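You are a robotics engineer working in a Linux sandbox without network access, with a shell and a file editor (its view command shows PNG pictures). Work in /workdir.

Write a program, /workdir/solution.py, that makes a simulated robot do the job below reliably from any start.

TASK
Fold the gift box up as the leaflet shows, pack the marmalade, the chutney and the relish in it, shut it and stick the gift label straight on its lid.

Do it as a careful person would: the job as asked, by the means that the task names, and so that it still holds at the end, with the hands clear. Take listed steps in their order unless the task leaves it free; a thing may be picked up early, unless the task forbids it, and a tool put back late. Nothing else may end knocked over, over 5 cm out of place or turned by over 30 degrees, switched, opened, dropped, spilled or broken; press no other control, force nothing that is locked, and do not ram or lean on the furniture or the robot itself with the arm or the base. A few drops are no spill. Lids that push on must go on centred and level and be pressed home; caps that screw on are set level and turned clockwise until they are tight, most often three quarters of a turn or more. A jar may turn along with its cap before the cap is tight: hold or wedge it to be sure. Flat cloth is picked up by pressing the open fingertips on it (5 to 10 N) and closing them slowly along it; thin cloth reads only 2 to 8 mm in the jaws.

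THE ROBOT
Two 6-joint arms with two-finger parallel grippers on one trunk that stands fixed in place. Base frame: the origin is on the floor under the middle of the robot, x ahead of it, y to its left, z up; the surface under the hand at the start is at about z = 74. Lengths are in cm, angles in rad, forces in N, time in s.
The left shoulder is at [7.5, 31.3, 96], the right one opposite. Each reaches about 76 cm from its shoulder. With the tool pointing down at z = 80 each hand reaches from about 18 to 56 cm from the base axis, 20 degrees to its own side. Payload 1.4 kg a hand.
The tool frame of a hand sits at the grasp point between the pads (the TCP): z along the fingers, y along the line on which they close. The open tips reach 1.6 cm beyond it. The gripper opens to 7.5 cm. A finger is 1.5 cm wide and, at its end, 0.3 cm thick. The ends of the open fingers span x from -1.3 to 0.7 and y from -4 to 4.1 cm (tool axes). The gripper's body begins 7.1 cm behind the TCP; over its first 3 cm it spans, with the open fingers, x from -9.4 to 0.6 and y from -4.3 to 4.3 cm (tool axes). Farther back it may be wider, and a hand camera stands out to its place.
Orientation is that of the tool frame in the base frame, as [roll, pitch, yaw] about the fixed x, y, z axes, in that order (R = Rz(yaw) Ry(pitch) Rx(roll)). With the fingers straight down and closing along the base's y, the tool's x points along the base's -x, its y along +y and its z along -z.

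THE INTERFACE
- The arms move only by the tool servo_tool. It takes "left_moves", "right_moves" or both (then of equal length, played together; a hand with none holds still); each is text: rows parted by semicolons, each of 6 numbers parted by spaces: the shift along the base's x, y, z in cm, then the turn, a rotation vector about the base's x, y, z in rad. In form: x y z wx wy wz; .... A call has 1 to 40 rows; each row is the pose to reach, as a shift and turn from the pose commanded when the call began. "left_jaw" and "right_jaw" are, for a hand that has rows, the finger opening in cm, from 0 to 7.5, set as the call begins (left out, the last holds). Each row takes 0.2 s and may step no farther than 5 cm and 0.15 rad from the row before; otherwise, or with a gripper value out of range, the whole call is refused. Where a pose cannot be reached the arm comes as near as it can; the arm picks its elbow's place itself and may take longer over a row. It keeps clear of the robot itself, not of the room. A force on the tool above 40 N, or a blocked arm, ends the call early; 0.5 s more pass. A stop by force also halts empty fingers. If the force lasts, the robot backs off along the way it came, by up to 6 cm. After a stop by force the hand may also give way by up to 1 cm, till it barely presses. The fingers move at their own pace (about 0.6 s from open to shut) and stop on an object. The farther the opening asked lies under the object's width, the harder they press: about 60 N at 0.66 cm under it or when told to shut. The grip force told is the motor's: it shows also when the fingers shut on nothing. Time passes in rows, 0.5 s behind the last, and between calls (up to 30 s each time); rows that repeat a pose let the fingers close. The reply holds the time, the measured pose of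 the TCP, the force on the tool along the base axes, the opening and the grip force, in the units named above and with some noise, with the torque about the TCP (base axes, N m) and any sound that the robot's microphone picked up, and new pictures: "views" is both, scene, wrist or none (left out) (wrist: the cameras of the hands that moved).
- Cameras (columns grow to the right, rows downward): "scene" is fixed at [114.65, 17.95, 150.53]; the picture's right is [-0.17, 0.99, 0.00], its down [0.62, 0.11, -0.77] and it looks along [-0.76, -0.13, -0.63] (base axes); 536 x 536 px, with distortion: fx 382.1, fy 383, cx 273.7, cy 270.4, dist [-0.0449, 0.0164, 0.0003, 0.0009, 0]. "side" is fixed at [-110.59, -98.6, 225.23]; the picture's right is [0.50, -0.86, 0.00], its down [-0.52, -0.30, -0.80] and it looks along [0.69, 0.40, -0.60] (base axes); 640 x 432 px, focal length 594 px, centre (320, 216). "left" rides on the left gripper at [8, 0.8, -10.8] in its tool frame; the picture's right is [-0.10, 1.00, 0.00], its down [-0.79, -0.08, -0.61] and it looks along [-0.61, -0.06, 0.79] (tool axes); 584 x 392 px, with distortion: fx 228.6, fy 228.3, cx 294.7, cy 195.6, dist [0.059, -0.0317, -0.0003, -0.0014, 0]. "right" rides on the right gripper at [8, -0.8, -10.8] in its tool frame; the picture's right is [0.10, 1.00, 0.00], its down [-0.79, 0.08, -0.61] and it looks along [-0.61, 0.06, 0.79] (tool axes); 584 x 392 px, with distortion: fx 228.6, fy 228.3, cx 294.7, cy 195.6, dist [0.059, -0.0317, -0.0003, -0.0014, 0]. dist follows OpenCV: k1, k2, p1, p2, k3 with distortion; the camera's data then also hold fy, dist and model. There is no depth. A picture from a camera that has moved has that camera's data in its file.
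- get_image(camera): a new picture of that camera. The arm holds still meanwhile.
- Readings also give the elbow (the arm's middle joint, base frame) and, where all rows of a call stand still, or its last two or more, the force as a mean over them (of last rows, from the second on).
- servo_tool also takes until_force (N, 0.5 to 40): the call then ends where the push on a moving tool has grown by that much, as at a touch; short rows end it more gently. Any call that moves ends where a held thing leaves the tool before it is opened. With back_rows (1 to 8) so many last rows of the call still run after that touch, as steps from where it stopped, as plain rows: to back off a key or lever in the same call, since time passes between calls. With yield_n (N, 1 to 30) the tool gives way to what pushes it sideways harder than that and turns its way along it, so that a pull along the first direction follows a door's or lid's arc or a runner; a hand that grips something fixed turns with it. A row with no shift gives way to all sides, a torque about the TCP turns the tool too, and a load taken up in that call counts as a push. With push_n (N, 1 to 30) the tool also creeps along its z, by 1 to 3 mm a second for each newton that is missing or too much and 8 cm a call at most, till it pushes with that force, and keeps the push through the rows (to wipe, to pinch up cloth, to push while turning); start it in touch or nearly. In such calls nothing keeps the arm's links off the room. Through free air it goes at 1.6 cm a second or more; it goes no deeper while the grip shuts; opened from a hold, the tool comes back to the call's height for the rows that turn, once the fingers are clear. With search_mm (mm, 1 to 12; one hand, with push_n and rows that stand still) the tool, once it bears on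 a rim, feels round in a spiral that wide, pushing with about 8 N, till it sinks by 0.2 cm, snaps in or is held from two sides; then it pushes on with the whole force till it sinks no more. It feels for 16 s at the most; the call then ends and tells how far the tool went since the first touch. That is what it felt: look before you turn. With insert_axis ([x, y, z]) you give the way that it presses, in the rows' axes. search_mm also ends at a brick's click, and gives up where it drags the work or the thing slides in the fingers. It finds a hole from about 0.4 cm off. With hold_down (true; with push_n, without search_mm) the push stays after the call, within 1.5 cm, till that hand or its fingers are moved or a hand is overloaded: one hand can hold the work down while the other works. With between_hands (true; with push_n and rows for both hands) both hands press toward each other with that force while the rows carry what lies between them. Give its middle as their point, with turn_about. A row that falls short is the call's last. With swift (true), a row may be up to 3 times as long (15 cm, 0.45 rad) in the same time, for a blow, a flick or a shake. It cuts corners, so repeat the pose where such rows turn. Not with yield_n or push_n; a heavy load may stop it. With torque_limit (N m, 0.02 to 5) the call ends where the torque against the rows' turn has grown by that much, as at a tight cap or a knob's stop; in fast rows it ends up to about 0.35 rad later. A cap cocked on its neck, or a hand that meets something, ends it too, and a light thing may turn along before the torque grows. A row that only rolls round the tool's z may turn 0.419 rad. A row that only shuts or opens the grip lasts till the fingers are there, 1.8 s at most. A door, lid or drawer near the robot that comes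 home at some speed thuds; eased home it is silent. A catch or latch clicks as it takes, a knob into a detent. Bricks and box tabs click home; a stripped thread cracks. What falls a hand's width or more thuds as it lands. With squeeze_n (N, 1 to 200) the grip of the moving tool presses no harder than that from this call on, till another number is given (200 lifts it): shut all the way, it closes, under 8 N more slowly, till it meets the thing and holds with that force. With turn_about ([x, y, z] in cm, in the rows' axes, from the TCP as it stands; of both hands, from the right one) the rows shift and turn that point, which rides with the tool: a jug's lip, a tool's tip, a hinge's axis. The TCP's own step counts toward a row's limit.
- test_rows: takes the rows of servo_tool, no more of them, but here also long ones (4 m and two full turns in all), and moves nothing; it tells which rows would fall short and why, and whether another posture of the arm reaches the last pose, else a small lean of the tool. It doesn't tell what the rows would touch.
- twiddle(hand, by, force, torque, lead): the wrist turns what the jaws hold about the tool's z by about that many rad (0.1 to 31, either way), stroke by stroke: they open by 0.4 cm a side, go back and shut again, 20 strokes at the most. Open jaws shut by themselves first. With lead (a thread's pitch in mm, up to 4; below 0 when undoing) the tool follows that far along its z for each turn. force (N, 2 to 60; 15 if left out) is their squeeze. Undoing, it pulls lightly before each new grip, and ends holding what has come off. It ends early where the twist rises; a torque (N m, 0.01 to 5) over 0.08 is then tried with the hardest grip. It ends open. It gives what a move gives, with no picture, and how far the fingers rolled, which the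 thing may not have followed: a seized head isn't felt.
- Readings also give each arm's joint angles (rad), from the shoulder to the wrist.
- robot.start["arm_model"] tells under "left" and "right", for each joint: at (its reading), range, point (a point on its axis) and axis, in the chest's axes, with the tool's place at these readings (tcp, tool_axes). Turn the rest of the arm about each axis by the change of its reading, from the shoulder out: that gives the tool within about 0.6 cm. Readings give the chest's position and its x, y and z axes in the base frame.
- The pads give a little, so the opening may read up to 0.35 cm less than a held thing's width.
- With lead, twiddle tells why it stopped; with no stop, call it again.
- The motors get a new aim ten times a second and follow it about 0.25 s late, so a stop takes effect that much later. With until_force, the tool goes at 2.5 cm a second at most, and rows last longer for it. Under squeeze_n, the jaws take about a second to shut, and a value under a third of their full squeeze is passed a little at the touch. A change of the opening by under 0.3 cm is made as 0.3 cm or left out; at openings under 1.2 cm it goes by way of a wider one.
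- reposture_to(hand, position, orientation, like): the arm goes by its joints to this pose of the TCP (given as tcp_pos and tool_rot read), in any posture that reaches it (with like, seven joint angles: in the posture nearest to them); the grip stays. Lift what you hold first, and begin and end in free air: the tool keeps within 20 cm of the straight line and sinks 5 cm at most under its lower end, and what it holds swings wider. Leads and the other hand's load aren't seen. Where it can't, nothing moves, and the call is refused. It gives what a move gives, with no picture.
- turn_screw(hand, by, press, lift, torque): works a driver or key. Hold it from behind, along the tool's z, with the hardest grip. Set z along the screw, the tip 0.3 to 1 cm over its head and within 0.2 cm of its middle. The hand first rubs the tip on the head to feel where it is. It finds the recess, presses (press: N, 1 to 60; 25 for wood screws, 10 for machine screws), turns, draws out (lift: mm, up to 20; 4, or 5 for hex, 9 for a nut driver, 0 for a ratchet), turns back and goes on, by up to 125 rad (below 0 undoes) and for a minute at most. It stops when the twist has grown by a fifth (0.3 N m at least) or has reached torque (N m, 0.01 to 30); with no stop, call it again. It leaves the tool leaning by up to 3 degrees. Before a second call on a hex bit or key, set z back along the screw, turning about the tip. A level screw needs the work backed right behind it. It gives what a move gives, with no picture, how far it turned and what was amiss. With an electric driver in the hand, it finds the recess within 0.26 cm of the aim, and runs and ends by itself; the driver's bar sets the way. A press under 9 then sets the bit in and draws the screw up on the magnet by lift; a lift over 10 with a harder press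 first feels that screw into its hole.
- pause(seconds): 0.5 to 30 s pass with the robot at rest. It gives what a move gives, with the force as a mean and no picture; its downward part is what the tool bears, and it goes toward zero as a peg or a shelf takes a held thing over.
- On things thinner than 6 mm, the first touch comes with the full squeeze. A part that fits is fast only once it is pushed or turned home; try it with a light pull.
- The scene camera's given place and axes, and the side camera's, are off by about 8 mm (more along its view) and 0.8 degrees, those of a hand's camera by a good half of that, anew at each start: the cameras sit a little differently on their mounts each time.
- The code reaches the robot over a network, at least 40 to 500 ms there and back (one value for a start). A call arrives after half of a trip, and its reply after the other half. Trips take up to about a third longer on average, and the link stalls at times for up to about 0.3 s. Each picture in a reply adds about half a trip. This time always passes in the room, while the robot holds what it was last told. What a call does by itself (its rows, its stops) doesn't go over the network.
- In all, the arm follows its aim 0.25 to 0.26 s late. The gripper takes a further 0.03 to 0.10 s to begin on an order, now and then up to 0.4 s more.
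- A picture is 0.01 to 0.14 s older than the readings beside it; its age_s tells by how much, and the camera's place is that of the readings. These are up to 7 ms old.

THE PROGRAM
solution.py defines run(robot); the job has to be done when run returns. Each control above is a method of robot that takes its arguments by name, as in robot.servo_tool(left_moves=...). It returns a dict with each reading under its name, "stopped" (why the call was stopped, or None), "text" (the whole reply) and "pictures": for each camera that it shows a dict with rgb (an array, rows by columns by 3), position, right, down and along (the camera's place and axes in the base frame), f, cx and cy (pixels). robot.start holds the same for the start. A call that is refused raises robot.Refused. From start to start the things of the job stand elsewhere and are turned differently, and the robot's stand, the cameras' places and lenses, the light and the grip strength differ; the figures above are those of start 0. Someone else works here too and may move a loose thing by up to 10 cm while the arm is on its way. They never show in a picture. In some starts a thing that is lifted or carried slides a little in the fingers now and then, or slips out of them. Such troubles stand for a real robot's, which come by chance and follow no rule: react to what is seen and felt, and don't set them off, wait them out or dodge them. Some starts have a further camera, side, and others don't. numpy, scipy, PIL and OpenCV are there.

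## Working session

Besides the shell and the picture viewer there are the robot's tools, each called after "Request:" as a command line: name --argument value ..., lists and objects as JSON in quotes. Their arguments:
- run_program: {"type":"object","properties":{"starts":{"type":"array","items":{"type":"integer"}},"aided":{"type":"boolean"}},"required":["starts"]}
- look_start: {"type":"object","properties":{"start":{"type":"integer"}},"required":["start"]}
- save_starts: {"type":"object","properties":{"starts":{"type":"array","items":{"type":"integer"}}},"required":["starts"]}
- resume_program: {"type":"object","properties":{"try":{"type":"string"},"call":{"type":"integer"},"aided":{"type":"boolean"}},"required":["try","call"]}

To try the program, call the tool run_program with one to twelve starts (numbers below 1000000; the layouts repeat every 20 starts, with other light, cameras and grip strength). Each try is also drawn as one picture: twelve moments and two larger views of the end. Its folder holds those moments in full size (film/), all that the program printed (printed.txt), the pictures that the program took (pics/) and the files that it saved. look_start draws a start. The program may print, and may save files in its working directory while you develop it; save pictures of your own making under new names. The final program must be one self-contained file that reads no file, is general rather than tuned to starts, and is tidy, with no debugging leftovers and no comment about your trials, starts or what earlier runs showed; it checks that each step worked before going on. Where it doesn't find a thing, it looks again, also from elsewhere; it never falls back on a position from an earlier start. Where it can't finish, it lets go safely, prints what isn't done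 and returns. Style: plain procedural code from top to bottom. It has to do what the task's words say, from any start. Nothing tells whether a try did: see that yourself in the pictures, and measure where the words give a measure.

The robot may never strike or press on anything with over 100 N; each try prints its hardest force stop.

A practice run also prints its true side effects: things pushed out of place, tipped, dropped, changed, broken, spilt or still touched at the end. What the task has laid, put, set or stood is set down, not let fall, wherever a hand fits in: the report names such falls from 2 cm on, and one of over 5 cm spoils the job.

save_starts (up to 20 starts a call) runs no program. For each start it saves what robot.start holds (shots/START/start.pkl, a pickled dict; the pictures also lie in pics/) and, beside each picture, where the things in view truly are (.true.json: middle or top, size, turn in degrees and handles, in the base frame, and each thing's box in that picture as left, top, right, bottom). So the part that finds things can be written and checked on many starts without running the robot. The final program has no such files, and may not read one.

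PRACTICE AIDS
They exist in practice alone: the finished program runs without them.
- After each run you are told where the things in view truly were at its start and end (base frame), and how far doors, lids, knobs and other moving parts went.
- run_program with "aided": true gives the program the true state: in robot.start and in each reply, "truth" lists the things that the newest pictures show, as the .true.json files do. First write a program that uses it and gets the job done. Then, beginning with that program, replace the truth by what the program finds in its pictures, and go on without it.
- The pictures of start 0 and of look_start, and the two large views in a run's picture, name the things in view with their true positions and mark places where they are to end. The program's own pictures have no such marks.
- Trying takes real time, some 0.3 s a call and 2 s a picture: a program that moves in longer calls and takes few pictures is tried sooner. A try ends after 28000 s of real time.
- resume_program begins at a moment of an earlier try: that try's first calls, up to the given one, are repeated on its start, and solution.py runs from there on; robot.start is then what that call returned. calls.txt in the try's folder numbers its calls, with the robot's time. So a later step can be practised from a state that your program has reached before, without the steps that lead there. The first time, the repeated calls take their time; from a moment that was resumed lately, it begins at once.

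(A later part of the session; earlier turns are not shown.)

```bash
cd /workdir && cat src/g_fold.py
```

```text
# ---------------------------------------------------------------- ways to fold

def attitudes():
    """Tool axes spread evenly from pointing down to pointing level."""
    k = np.arange(170) + 0.5
    tilt, toward = np.arccos(1 - k / 170), k * np.pi * (3 - 5 ** 0.5)
    return (turn(EZ, toward[:, None]) @ turn(EY, tilt[:, None]) @ turn(EZ, np.arange(0, 360, 15) * DEG - toward[:, None]) @ DOWN).reshape(-1, 3, 3)


ATTITUDES = attitudes()
STEEP = ATTITUDES[ATTITUDES[:, 2, 2] < -0.72][::5]
NAIL = np.array([0, 0, 1.35])
ON_BASE = [(x, y) for x in (-3.5, 0, 3.5) for y in (1, 4.5, 8)]
ON_FLAP = [(x, y) for x in (-4.5, -2, 1, 4) for y in (14.5, 15.7)]


def presses(hand, spots, scenes, force, level=CARD):
    """Poses in which the shut fingers press on spots of level card and are clear of everything in all scenes, and their room."""
    spots, axes = np.repeat([[x, y, level + 0.3] for x, y in spots], len(STEEP), 0), np.tile(STEEP, (len(spots), 1, 1))
    poses = placed(axes, apply(S['box'], spots), NAIL)
    spare = slack_of_reachable(hand, Step(poses, 0, -force * EZ, touch=lying()), alone=True)
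    spots, poses, spare = (part[spare > -0.3] for part in (spots, poses, spare))
    middles, now = body(hand, ik(hand, poses)[0], 0), panel_frames()
    for changes in scenes:
        moved = {name: frame for name, frame in panel_frames(changes).items() if not np.allclose(frame, now[name])}
        if 'box' in changes:
            step = Step(placed(poses[:, :3, :3], apply(changes['box'], spots), NAIL), 0, -force * EZ, TIP, changes, lying())
            spare = np.minimum(spare, slack_of_reachable(hand, step, spare > -0.3, True))
        elif moved:
            spare = np.minimum(spare, card_slack(middles, moved, ()))
    if not (spare > -0.3).any():
        raise Trouble('the %s hand has no room to hold the box' % hand)
    return Step(poses[spare > -0.3], 0, -force * EZ), spare[spare > -0.3]


def best_plans(hand, plans, costs, purpose, alone=True):
    spare = rate(hand, plans, alone)
    costs = tightness(spare).max(0) + tightness(spare).mean(0) + costs + 0.1 * S['retry'] * np.random.default_rng(S['retry']).random(len(plans))
    chosen(hand, plans, spare, costs, purpose)
    if spare.min(0).max() < -0.4:
        raise Trouble('the %s hand has no room to %s' % (hand, purpose))
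    return [(plans[k], costs[k]) for k in np.argsort(costs) if spare[:, k].min() >= -0.4][:12]


def hold_for(hand, rated, spots, force=18, level=CARD):
    """Picks the plan for a hand and the place of the other hand that go together best, holds the box down there and takes the hand to its start."""
    holder, scenes = other(hand), [step.folds for step in rated[0][0] if step.folds]
    if min(box_room(S['box'][None], changes) for changes in scenes) < min(0.3, box_room(S['box'][None]) - 0.1):
        raise Trouble('the card has no room to be folded')
    holds, spare = presses(holder, [(x, y * SIDE[holder]) for x, y in spots], scenes[::-1], force, level)
    balls = bodies(holder, holds)
    stays = (np.abs(holds.pose - S[holder]['goal'].pose) < [0.05, 0.05, 0.05, 0.5]).all((1, 2)) & S[holder]['holding']
    room = np.array([np.min([arms_slack(balls, bodies(hand, step)) for step in steps[::-2]], 0) for steps, _ in rated])
    spin = np.array([np.max([abs(np.cross(apply(step.pose, step.point) - apply(holds.pose, TIP), step.force)[:, 2]) for step in steps], 0) for steps, _ in rated])
    costs = 0.03 * spin + 0.04 * np.linalg.norm(apply(holds.pose, TIP) - S['box'][:3, 3], axis=1) + tightness(spare) + 3 * tightness(room / 5) + 0.7 * holds.pose[:, 2, 2] - stays + 99 * (room < 0) + [[cost] for _, cost in rated]
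    plan, hold = np.unravel_index(costs.argmin(), costs.shape)
    say('hold', holder, min(spare[hold], room[plan, hold]), Step(holds.pose[hold]), rated[plan][0][1])
    if room[plan, hold] < 0:
        raise Trouble('the hands have no room side by side')
    T, steps = holds.pose[hold], rated[plan][0]
    goals = {one: way for one, way, idle in [(holder, [Step(shift(2 * EZ) @ T)], stays[hold]), (hand, steps, S[hand]['laden'] or S[hand]['goal'] is steps[0])] if not idle}
    if goals:
        approach(goals)
    if holder in goals:
        move({holder: [Step(T), Step(T, force=holds.force)]}, pace=0.7, rest=0)
        S[holder]['holding'] = True
    return steps


def slide_box(target, force=7):
    """Slides the blank over the table under the fingertips of both hands."""
    start = S['box']
    scenes = [{'box': between(start, target, t)} for t in np.linspace(0.24, 1.2, 5)]  # the card creeps back under the fingers
    ways = {}
    for hand, s in SIDE.items():
        spots = [(x, s * y) for x in (-3.5, 0, 3.5) for y in ((7, 12, 15) if S['folds'][hand + ' outer'] < 5 else (6.5,))] + [(9, s * 12), (18, s * 12)] * bool(S['folds']['back'] + S['folds']['lid'] < 6)
        holds, spare = presses(hand, spots, scenes, force, LABEL_SEAT[2] if S['folds']['lid'] > 80 else CARD)
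        inmost = (s * apply(inv(start), bodies(hand, holds)[1])[..., 1] - RADII)[:, :-len(FOREARM)].min(1)
        T = holds.pose[np.argmin(tightness(spare) + tightness(inmost / 4) + 0.7 * holds.pose[:, 2, 2])]
        places = [apply(box @ inv(start) @ T, NAIL) for box in [start] + [scene['box'] for scene in scenes]]
        rub = [0.38 * force * (b - a) / (np.linalg.norm(b - a) + 0.05) for a, b in zip(places, places[1:])]
        ways[hand] = [Step(T), Step(T, force=-force * EZ)] + [Step(placed(T[:3, :3], p, NAIL), force=f - force * EZ) for p, f in zip(places, rub[:1] + rub)]
    approach({hand: [Step(shift(2 * EZ) @ way[0].pose)] for hand, way in ways.items()})
    move(ways, pace=0.6)
    for _ in range(1):
        move({hand: [S[hand]['goal']._replace(force=S[hand]['goal'].force + lag(hand) * [1.3, 1.3, 0])] for hand in SIDE})
    for hand in SIDE: probe(hand, "slide")
    note_box(target)
    move({hand: [Step(way[-1].pose), Step(shift(2.5 * EZ) @ way[-1].pose)] for hand, way in ways.items()}, rest=0)


def across(frame, tilt, lean, flip):
    """Tool axes that close across a crease: tilted in the sense of the fold, and leaning along the crease."""
    return frame[:3, :3] @ folded(tilt) @ turn(EX, lean * DEG) @ turn(EZ, flip * np.pi / 2) @ DOWN


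def pad_end(lean, flip, half):
    """The lowest point of a pad; half is its distance from the jaws' middle toward the panel's free edge."""
    return np.array([0.6 * np.sign(lean * flip), -flip * half, 1.6])


def pinch_up(hand, name, places):
    """Starts a fold in a panel that lies on the table: one fingertip stands before the edge, the other behind the crease; they close, and the hand tips over."""
    frame, rest, length = crease(name), S['folds'][name] * DEG, panel_length(name)
    span = length * np.cos(rest)
    jaw, tilt = min(7.5, span + 1.2), 37 - S['folds'][name] * ('inner' in name)
    touch, gap = lying(0.8), (jaw - span) / 2 + (0, 0, 0.3, -0.15)[S['retry'] % 4]

    def plan(place, lean, flip):
        heel, toe = pad_end(lean, flip, -jaw / 2), pad_end(lean, flip, jaw / 2)

        def step(point, out, height, tilt, down=0):
            return Step(placed(across(frame, tilt, lean, flip), apply(frame, [out, place, height - CARD / 2]), point), jaw, -down * EZ, point, None, touch)
        return [step(toe, span + gap + 0.2, 2 + length * np.sin(rest), -4), step(toe, span + gap, 1, -4), step(toe, span + gap, 0, -4), step(toe, span + gap, 0, -4, 5),
                *(step(heel, span + gap - jaw, *part) for part in [(CARD, -2.5, 15), (0.4, tilt / 2, 18), (0.4, tilt, 15), (1, tilt), (4.4, tilt / 2)])]
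    choices = [(place, lean, flip) for place in places for lean in range(-30, 31, 6) for flip in (1, -1)]
    steps = best_plans(hand, [plan(*choice) for choice in choices], [0.0007 * lean ** 2 for _, lean, _ in choices], 'pinch the ' + name)[0][0]
    approach({hand: steps})
    miss = ZERO
    for _ in range(4):
        move({hand: [step._replace(pose=shift(miss) @ step.pose) for step in steps[1:4]]}, pace=0.4, rest=0)
        log('toe', -frame[:3, :3].T @ (lag(hand) - miss))
        if abs((lag(hand) - miss) @ frame[:3, 0]) < 0.22:
            break
        miss = miss + 0.8 * (lag(hand) - miss) * [1, 1, 0]
    toe, heel = steps[3].point, steps[4].point
    stand = placed(steps[4].pose[:3, :3], [*apply(where(hand), toe)[:2], TABLE], toe)
    move({hand: [Step(stand, jaw, -20 * EZ, (2 * heel + toe) / 3)]}, pace=0.3)
    set_jaw(hand, span - 0.6, 1, squeeze_n=12)
    heel = heel * [1, opening(hand) / jaw, 1]
    foot = np.minimum(apply(where(hand), heel), [np.inf, np.inf, TABLE + 0.4])
    move({hand: [step._replace(pose=placed(step.pose[:3, :3], foot, heel), jaw=span - 0.6, point=heel) for step in steps[5:7]]}, rest=0)
    log('gaps %.2f %.2f foot %.2f' % (2 * abs(heel[1]), opening(hand), apply(inv(frame), foot)[0]))
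    set_jaw(hand, 7.5, squeeze_n=200)
    move({hand: [step._replace(jaw=7.5) for step in steps[7:]]}, pace=1.5, spin=0.08, rest=0)
    note_fold(name, S['folds'][name] + tilt)


def scoop(name, stance, jaw, tilt, angle, push=1, out=0, up=0):
    """The step in which the outer finger of the open hand bears on a panel's edge or, once the panel leans away, on its back."""
    place, lean, flip = stance
    frame, length = crease(name), panel_length(name)
    depth = np.interp(angle, [55, 85, 120], [np.clip((length * np.sin(S['folds'][name] * DEG) - 0.35) / np.cos(tilt * DEG), 0.3, 1.8), 2.4, 1.8])
    tip = folded(angle) @ [length, place, -CARD / 2] - depth * folded(max(angle, 90 + tilt)) @ EX + out * EX + up * folded(tilt) @ EZ
    force = push * frame[:3, :3] @ folded(angle) @ [-np.interp(angle - tilt, [30, 70], [3, 0]), 0, resistance(name, angle) / np.hypot(*tip[::2])]
    point = pad_end(lean, flip, jaw / 2)
    return Step(placed(across(frame, tilt, lean, flip), apply(frame, tip), point), jaw, force, point, {name: angle}, lying() + (name,))


def scoop_to(name, stance, jaw, first, last, end):
    rest = S['folds'][name]
    return ([scoop(name, stance, jaw, first, rest, 0, out, up) for out, up in [(1, 2.5), (1, 0), (0.1, 0)]]
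            + [scoop(name, stance, jaw, np.interp(angle, [60, 90], [first, last]), angle) for angle in np.linspace(rest, end, int((end - rest) / 14) + 2)])


def stances(places, most=33):
    return [(place, lean, flip) for place in places for lean in np.linspace(-most, most, 7) for flip in (1, -1)]


def sweep_over(hand, name, places, end):
    """Folds a panel whose edge is off the table far over, and lets it come back gently."""
    rest = rest_after(name, end)

    def plan(stance, first, last):
        back = [scoop(name, stance, 3.5, last, rest + part * (end - rest), part) for part in (0.75, 0.5, 0.25)]
        return scoop_to(name, stance, 3.5, first, last, end) + back + [scoop(name, stance, 3.5, last, rest, 0, 1, up) for up in (0, 5)]
    choices = [(stance, first, last) for stance in stances(places) for first, last in [(-8, 0), (-15, -15), (-22, -10), (-30, -15)]]
    steps = hold_for(hand, best_plans(hand, [plan(*choice) for choice in choices], [0.006 * abs(stance[1]) + 0.05 * first for stance, first, _ in choices], 'fold the ' + name), ON_BASE)
    low = [step for step in steps[1:-5] if step.folds[name] < max(65, S['folds'][name] + 1)]
    move({hand: low}, pace=0.4)
    follow(hand, steps[1 + len(low):-5] + steps[-6:-5], pace=0.5); show(hand)
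    move({hand: steps[-5:]}, rest=0)
    note_fold(name, end)


def take_up(hand, name, places, course, spots=None):
    """Raises a panel whose edge is off the table till the fingers can grip it, and carries it through a list of folds."""
    upright = panel_frames({name: 90})[name]

    def plan(stance, first):
        grip = scoop(name, stance, 4.5, 0, 90, 0, 2.1)

        def carried(folds, jaw=0, back=0):
            T = panel_frames(folds)[name] @ inv(upright) @ grip.pose @ shift([0, 0, -back])
            return Step(T, jaw, carrying_force(folds, name, T[:3, 3]) * (jaw == 0), ZERO, folds, grip.touch)
        return (scoop_to(name, stance, 4.5, first, 0, 90) + [scoop(name, stance, 1.5, 0, 90)] + [carried(folds) for folds in [{name: 90}] + course]
                + [carried(course[-1], 3.5), carried(course[-1], 3.5, 3.5)])
    choices = [(stance, first) for stance in stances(places) for first in (-22, -15, -8, -1)]
    rated = best_plans(hand, [plan(*choice) for choice in choices], [0.004 * abs(stance[1]) + 0.04 * first for stance, first in choices], 'raise the ' + name)
    split = -len(course) - 2
    steps = hold_for(hand, [(steps[:split] if spots else steps, cost) for steps, cost in rated], ON_BASE)
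    steps = next(whole for whole, _ in rated if whole[0] is steps[0])
    play(hand, steps[1:split], pace=0.4)
    set_jaw(hand, 0, 1); probe(hand, 'grip')
    S[hand]['laden'] = True
    if spots:
        hold_for(hand, [(steps[split - 1:], 0)], spots)
    move({hand: steps[split:-2]}); show(hand)
    S[hand]['laden'] = False
    set_jaw(hand, 3.5, 1)
    S['folds'].update(course[-1])
    move({hand: steps[-2:]}, rest=0)


def carrying_force(folds, held, point):
    """The push at a point of the held panel that keeps the first of the folds against its crease, with a little pull away from the crease."""
    name = next(iter(folds))
    frame, torque = crease(name, folds), resistance(name, folds[name])
    if name != held:
        point, torque = crease(held, folds)[:3, 3], torque - resistance(held, folds[held], 90)
    arm = apply(inv(frame), point) * [1, 0, 1]
    return frame[:3, :3] @ (np.cross(-EY, arm) * torque / (arm @ arm) + unit(arm))


def attitude_chain(spares):
    """The cheapest smooth chain of attitudes through stations; each of spares gives the room at its station for the attitudes wanted."""
    turns = np.zeros((len(ATTITUDES), 1))
    chains, costs, least = np.zeros((1, 0), int), np.zeros(1), np.full(1, 9.0)
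    for spare_at in spares:
        spare = spare_at(turns.min(1) < 0.5)
        total = costs + np.where(turns < 0.5, 2 * turns ** 2, 1e9)
        kept = np.argsort(total.min(1) + tightness(spare))[:np.clip((spare > -1).sum(), 1, 300)]
        before = total.argmin(1)[kept]
        chains, costs, least = np.c_[chains[before], kept], total[kept, before] + tightness(spare[kept]), np.minimum(least[before], spare[kept])
        turns = np.arccos(np.clip((ATTITUDES.reshape(-1, 9) @ ATTITUDES[kept].reshape(-1, 9).T - 1) / 2, -1, 1))
    best = np.argmin(costs + len(spares) * tightness(least))
    return least[best], ATTITUDES[chains[best]]


def push_plan(hand, name, end, course, alone=True):
    """The start, the way there and the way back for a fingertip that folds an upright panel. For each angle, course gives the point of the flat blank on whose back it bears, and the other folds that yield meanwhile."""
    rest, back = S['folds'][name], rest_after(name, end)
    angles, sense = np.linspace(rest, end, int(abs(end - rest) / 18) + 2), np.sign(end - rest)

    def step(finger, R, angle, torque=0, gap=0):
        point, folds = course(angle)
        touched = min(PANELS, key=lambda panel: outside(PANELS[panel].corners, np.array(point)))
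        T, radius = panel_frames({name: angle, **folds})[touched], (point - PANELS[name].hinge[:2]) @ PANELS[name].out[:2]
        reach = 0.3 + np.abs(T[:3, 2] @ R)[..., :2] @ [0.3, 0.15 * (finger == 0)]
        nail = NAIL + 2.65 * finger * EY
        at = apply(T, [*point, CARD / 2]) - np.multiply.outer(reach + gap + CARD / 2, sense * T[:3, 2])
        return Step(placed(R, np.maximum(at, [-np.inf, -np.inf, TABLE + 1.4]), nail), 5 * abs(finger), torque / radius * T[:3, 2], nail, {name: angle, **folds}, () if gap else (touched,))

    def room(finger, angle, gap, wanted):
        spare = slack_of_reachable(hand, step(finger, ATTITUDES, angle, gap=gap), wanted, alone)
        spare, bearing, folds = np.minimum(spare, 4 * spare), step(finger, ATTITUDES, angle), course(angle)[1]
        for sway in [{fold: folds[fold] + off} for fold in folds for off in (-7, 7)] or [{}]:
            spare = np.minimum(spare, slack_of_reachable(hand, bearing._replace(folds={name: angle, **sway}), spare > -0.25, alone))
        return spare
    plans = []
    for finger in (0, 1, -1):
        plans.append(attitude_chain([partial(room, finger, angle, np.interp(angle, [50, 110], [1.5, 0.8])) for angle in angles]) + (finger,))
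        if plans[-1][0] > 0.1:
            break
    spare, chain, finger = max(plans, key=lambda plan: plan[0])
    steps = [step(finger, R, angle, resistance(name, angle)) for R, angle in zip(chain, angles)]
    say('push %d' % finger, hand, spare, steps[0], steps[len(steps) // 2], steps[-1])
    if spare < -0.4:
        raise Trouble('the %s hand has no room to fold the %s' % (hand, name))
    way = [(R, angle) for R, angle in zip(chain, angles) if sense * (angle - back) > -18][::-1]
    return (step(finger, chain[0], rest, gap=1.5), steps,
            [step(finger, R, angle, sense * max(sense * resistance(name, angle, end), 0)) for R, angle in way] + [step(finger, *way[-1], gap=0.8)])


def push_over(hand, name, end, course):
    start, forth, back = push_plan(hand, name, end, course)
    hold_for(hand, [([start] + forth, 0)], ON_BASE + [(0, 13)])
    move({hand: forth[:4]}, pace=0.6, rest=0); show(hand)
    move({hand: forth[4:]}, pace=0.6, rest=2); show(hand)
    move({hand: back}, spin=0.06, rest=0)
    note_fold(name, end)


def fold_ear(hand, name):
    """The finger bears low and far out, for a new crease is stiffer than the wall's; the wall first rises under the push and then sags."""
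    wall = PANELS[name].parent
    rest, now, most = S['folds'][name], S['folds'][wall], min(S['most'][wall], 77)
    risen = np.interp(rest, [0, 20, 40], [0.7 * most + 0.3 * now + 9, now + 6, now])

    def course(angle):
        lean = np.interp((angle - rest) / (157 - rest), [0, 0.15, 0.5, 1], [now, risen, risen - 3, min(now, most - 15)])
        return (PANELS[wall].hinge[0] + PANELS[wall].out[0] * np.interp(angle, [0, 60], [2.25, 2.5]), np.interp(angle, [60, 110], [13.5, 13]) * SIDE[hand]), {wall: lean}
    push_over(hand, name, 157, course)


def push_back_wall(hand):
    push_over(hand, 'back', 146, lambda _: ((11, 6 * SIDE[hand]), {}))


def raise_side(hand):
    """Slips a finger under the front edge of a side's inner wall and swings the whole side up, without bending it any further."""
    outer, inner, s = hand + ' outer', hand + ' inner', SIDE[hand]
    jaw, end = 5.5, 94

    def plan(tilt, yaw):
        R = S['box'][:3, :3] @ turn(EZ, -s * yaw * DEG) @ turn(EY, -tilt * DEG) @ turn(EZ, s * np.pi / 2) @ DOWN

        def step(angle, bend=0, ahead=0.6, up=0):
            folds = {outer: angle, inner: S['folds'][inner] + bend}
            edge = apply(panel_frames(folds)[inner], [-5.15, s * np.interp(angle, [0, 60], [22, 21]), 0])
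            point = np.array([0.6, -np.sign(R[2, 1]) * jaw / 2, 1.6 - np.interp(angle, [20, 60], [under / -R[2, 2], 2.4])])
            return Step(placed(R, edge + S['box'][:3, :3] @ [ahead, 0, up], point), jaw, ZERO, point, folds, (inner,))
        return ([step(start, 0, -2, 3), step(start, 0, -2), step(start)] + [step(angle, 16) for angle in np.linspace(start + 5, end, 7)]
                + [step(angle, 8) for angle in (70, 55)] + [step(38), step(36, 0, -3)])
    start, under = S['folds'][outer], np.clip(apply(panel_frames()[inner], [0, s * 22, 0])[2] - TABLE - 0.6 - 0.15 * (S['retry'] % 2), 0.25, 1.5)
    choices = [(tilt, yaw) for tilt in (42, 47, 52) for yaw in range(-24, 25, 8)]
    rated = best_plans(hand, [plan(*choice) for choice in choices], [0.01 * abs(yaw) - 0.02 * tilt for tilt, yaw in choices], 'raise its side')
    steps = hold_for(hand, rated, ON_BASE)
    for k in range(1, 10, 2):
        move({hand: steps[k:k + 2]}, pace=0.5)
    show(hand)
    move({hand: steps[11:]}, pace=0.5)
    note_fold(outer, end - 12)


def wall_grip(name, stance, angle, jaw, out=0, down=0):
    """The step in which the fingers reach over a wall from its top."""
    place, lean, flip = stance
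    frame, double = crease(name), name.endswith('outer')
    tip = apply(frame, folded(angle) @ [3.3 + out, place, 0.33 * double])
    return Step(placed(across(frame, angle - 90, lean, flip), tip, TIP), jaw, -down * EZ, TIP, {name: angle}, tuple(panel for panel in PANELS if panel.split()[0] == name.split()[0] and 'wing' not in panel))


def carry_box(hand, target):
    """Takes the box by the finished wall on the hand's side, slides it to a pose and keeps hold of it there."""
    start = S['box']

    def plan(stance):
        steps = [wall_grip(hand + ' outer', stance, 90, *part) for part in [(4, 5), (4, 0), (0, 0, 1.5)]]
        return steps + [steps[-1]._replace(pose=box @ inv(start) @ steps[-1].pose, folds={'box': box}) for box in (between(start, target, t) for t in (0.33, 0.67, 1))]
    choices = stances((-2, 0, 2), 42)
    steps = best_plans(hand, [plan(stance) for stance in choices], [0.005 * abs(stance[1]) for stance in choices], 'take the box')[0][0]
    approach({hand: steps})
    move({hand: steps[1:2]})
    set_jaw(hand, 0, 1, squeeze_n=30)
    check(0.4 < opening(hand) < 1.6, 'the wall is not in the hand'); probe(hand, 'wall')
    move({hand: steps[2:] + [steps[-1]._replace(force=-7 * EZ)]})
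    note_box(target)


def ear_hold(hand):
    """Steps that lay a finger's back edge across the back ear of the hand's side and draw the back wall upright by it, till the other finger bears on the front ear."""
    ears, s = (hand + ' back ear', hand + ' front ear'), SIDE[hand]

    def plan(lean, swing):
        R = across(crease('front'), 0, s * lean, -s) @ turn(unit([1, 0, -1]), s * swing * DEG)
        jaw = 2.8 * np.cos(swing * DEG) - 1
        edge = np.array([-1.8, -s * (jaw / 2 + 0.3), 0.25])

        def step(part, down=0, ahead=0, inward=0, height=0):
            folds = {name: S['folds'][name] + part * (end - S['folds'][name]) for name, end in [('back', 92), (ears[0], 90)]}
            at = apply(panel_frames(folds)[ears[0]], [10.9, 13.6 * s, CARD / 2])
            return Step(placed(R, at + height * EZ, edge), jaw, S['box'][:3, :3] @ [-ahead, -s * inward, -down], edge, {**folds, 'front': 90, 'lid': min(S['folds']['lid'], -1)}, ears)
        return [step(0, height=2.5), step(0), step(0, 7)] + [step(part, 7, 1.5) for part in (0.2, 0.4, 0.6, 0.8, 1)] + [step(1, 8, 4.5), step(1, 17, 1, 1.5)]
    choices = [(lean, swing) for lean in range(18, 43, 6) for swing in (0, 10, 20, 30)]
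    return best_plans(hand, [plan(*choice) for choice in choices], [0.01 * (swing - lean) for lean, swing in choices], 'hold the walls up')[0][0]


def hold_walls_up(hand):
    """Sets the front and back walls upright and keeps them so with one hand."""
    helper, drawing = other(hand), ear_hold(hand)
    rest = S['folds']['front']
    plans = [[wall_grip('front', stance, *part) for part in [(rest, 4.5, 5), (rest, 4.5), (91, 0), (91, 3), (91, 3, 5)]] for stance in stances((3 * SIDE[hand], 4.5 * SIDE[hand]))]
    room = np.array([min(arms_slack(bodies(helper, steps[k]), bodies(hand, drawing[-1])) for k in (2, 4)) for steps in plans])
    steps = best_plans(helper, plans, 3 * tightness(room / 3), 'take the front wall')[0][0]
    approach({helper: steps})
    move({helper: steps[1:2]})
    set_jaw(helper, 0, 1, squeeze_n=30)
    move({helper: steps[2:3]})
    S['folds']['front'] = 90
    travel({hand: drawing})
    move({hand: drawing[1:3]}, pace=0.4); probe(hand, 'landed')
    move({hand: drawing[3:]}, pace=0.4); probe(hand, 'drawn')
    S['folds'].update({'back': 90, hand + ' back ear': 90})
    set_jaw(helper, 3, 1, squeeze_n=200)
    move({helper: steps[4:]}, rest=0)


def roll_over(hand):
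    """Takes the half-raised side between the open fingers from outside, pushes it upright and turns its inner wall down. Then the hand grips both walls and leans inward, which shears the inner one down till its tabs click."""
    outer, top, inner = (hand + part for part in (' outer', ' top', ' inner'))
    frame, touch = crease(outer), (outer, top, inner, hand + ' front ear', hand + ' back ear')
    bent, firm = np.interp(roll(hand), [35, 90], [0, 1]), locked(other(hand))
    clear = apply(inv(frame) @ panel_frames()[inner], [0, 20.2 * SIDE[hand], -1.6]) + [3.1 + 2.5 * bent, 0, -3.1 - bent]

    def plan(first, last, lean, flip):
        def step(out, height, tilt, jaw, wall=90, rolled=180, push=0, down=0):
            point, place = np.array([0, -flip * max(jaw, 0.95) / 2, 1.6]), np.interp(rolled, [110, 140], [first, last])
            folds = {outer: wall, top: rolled / 2, inner: rolled / 2} if wall else None
            return Step(placed(across(frame, tilt, lean, flip), apply(frame, [out, place, height]), point), jaw, -push * frame[:3, 0] - down * EZ, point, folds, touch if wall else ())
        return [step(*clear[::2], -45, 4.4, 0, 0), step(5.5, 4.6 - bent, -45, 4.4, 70, 25, 1), step(2.8, 5 - bent, -45, 4.4, 82, 25, 1.5), step(0.9, 5.1 - bent / 2, -42, 4.4, 90, 50, 3, 2),
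                step(0.5, 5 - bent / 2, -25, 4.4, 90, 85, 2.5, 2), step(0.4, 4.6 - bent / 2, -10, 4.4, 90, 110, 2, 3), step(0.4, 3.5, -4, 4.4, 90, 140, 1.5, 4), step(0.14, 3.7, 0, 0, down=2),
                step(0.35, 5.5, 0, 1.4), step(0.14, 5.5, 0, 0)] + [step(0.14, 5.2, tilt, 0, down=9) for tilt in (18, 25 + 7 * firm)] + [step(0.6, 5.5, 4, 2), step(1.2, 6, 0, 4), step(1.2, 9, 0, 4)]
    choices = [(first, last, lean, flip) for first, last in [(0, 0), (0, 1.5), (0, -1.5), (1, -1), (-1, 1)] for lean in range(-42, 43, 6) for flip in (1, -1)]
    steps = best_plans(hand, [plan(*choice) for choice in choices], [0.004 * abs(lean) + 0.03 * abs(first - last) for first, last, lean, _ in choices], 'roll its side over', firm)[0][0]
    S[hand]['clicked'] = False
    travel({hand: steps})
    move({hand: steps[1:7]}, pace=0.4); show(hand)
    check(lag(hand)[2] > -2.2, 'the fingers are caught on top of the wall')
    move({hand: steps[7:8]}, rest=3); probe(hand)
    if firm:
        park(other(hand))
    for step in 4 * steps[8:12]:
        if not S[hand]['clicked']:
            move({hand: [step]}, rest=1 + 2 * (step.jaw != S[hand]['goal'].jaw)); probe(hand)
    show(hand)
    play(hand, steps[12:], spin=0.05, rest=0)
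    S[hand]['clicked'] |= S['folds'][outer] > 80 or not S['robot']
    S['folds'].update(steps[-1].folds)


def raise_back(hand):
    """Takes the lid's flap, and by it swings the lid and the back wall as far over as there is room."""
    course = [dict(back=a, tuck=b) for a, b in [(20, 70), (50, 45), (80, 20), (110, -10), (142, -48), (153, -60), (130, -35), (105, -15), (85, 0)]]
    take_up(hand, 'tuck', SIDE[hand] * np.array([0, 3, 5.5]), [folds for folds in course if folds['back'] < 150 or box_room(S['box'][None], folds) > 0.3], ON_FLAP)
    S['folds'].update(back=68, lid=8, tuck=-16)


def push_held(hand, name, end, points, act=play):
    """Bends a panel while the other hand has hold of the box, at the first of the points where there is room."""
    try:
        start, forth, back = push_plan(hand, name, end, lambda _: (points[0], {}), False)
    except Trouble:
        if not points[1:]:
            raise
        return push_held(hand, name, end, points[1:], act)
    travel({hand: [start]})
    follow(hand, forth + forth[-1:], act, pace=0.6); show(hand)
    act(hand, back, spin=0.06, rest=0)
    note_fold(name, end)


def close_side(hand):
    """Rolls a half-raised side over the ears, while the other hand keeps the walls upright and the box in its place."""
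    holder = other(hand)
    if locked(holder):
        carry_box(holder, S['box'])
    else:
        hold_walls_up(holder)
    if S['folds']['lid'] > -8:
        push_held(hand, 'lid', -50, [(21.5, place * SIDE[holder]) for place in (6, 3, 0)])
    survey([hand])
    check(min(S['folds']['front'], S['folds']['back']) > 80, 'the walls are not upright')
    roll_over(hand)
```

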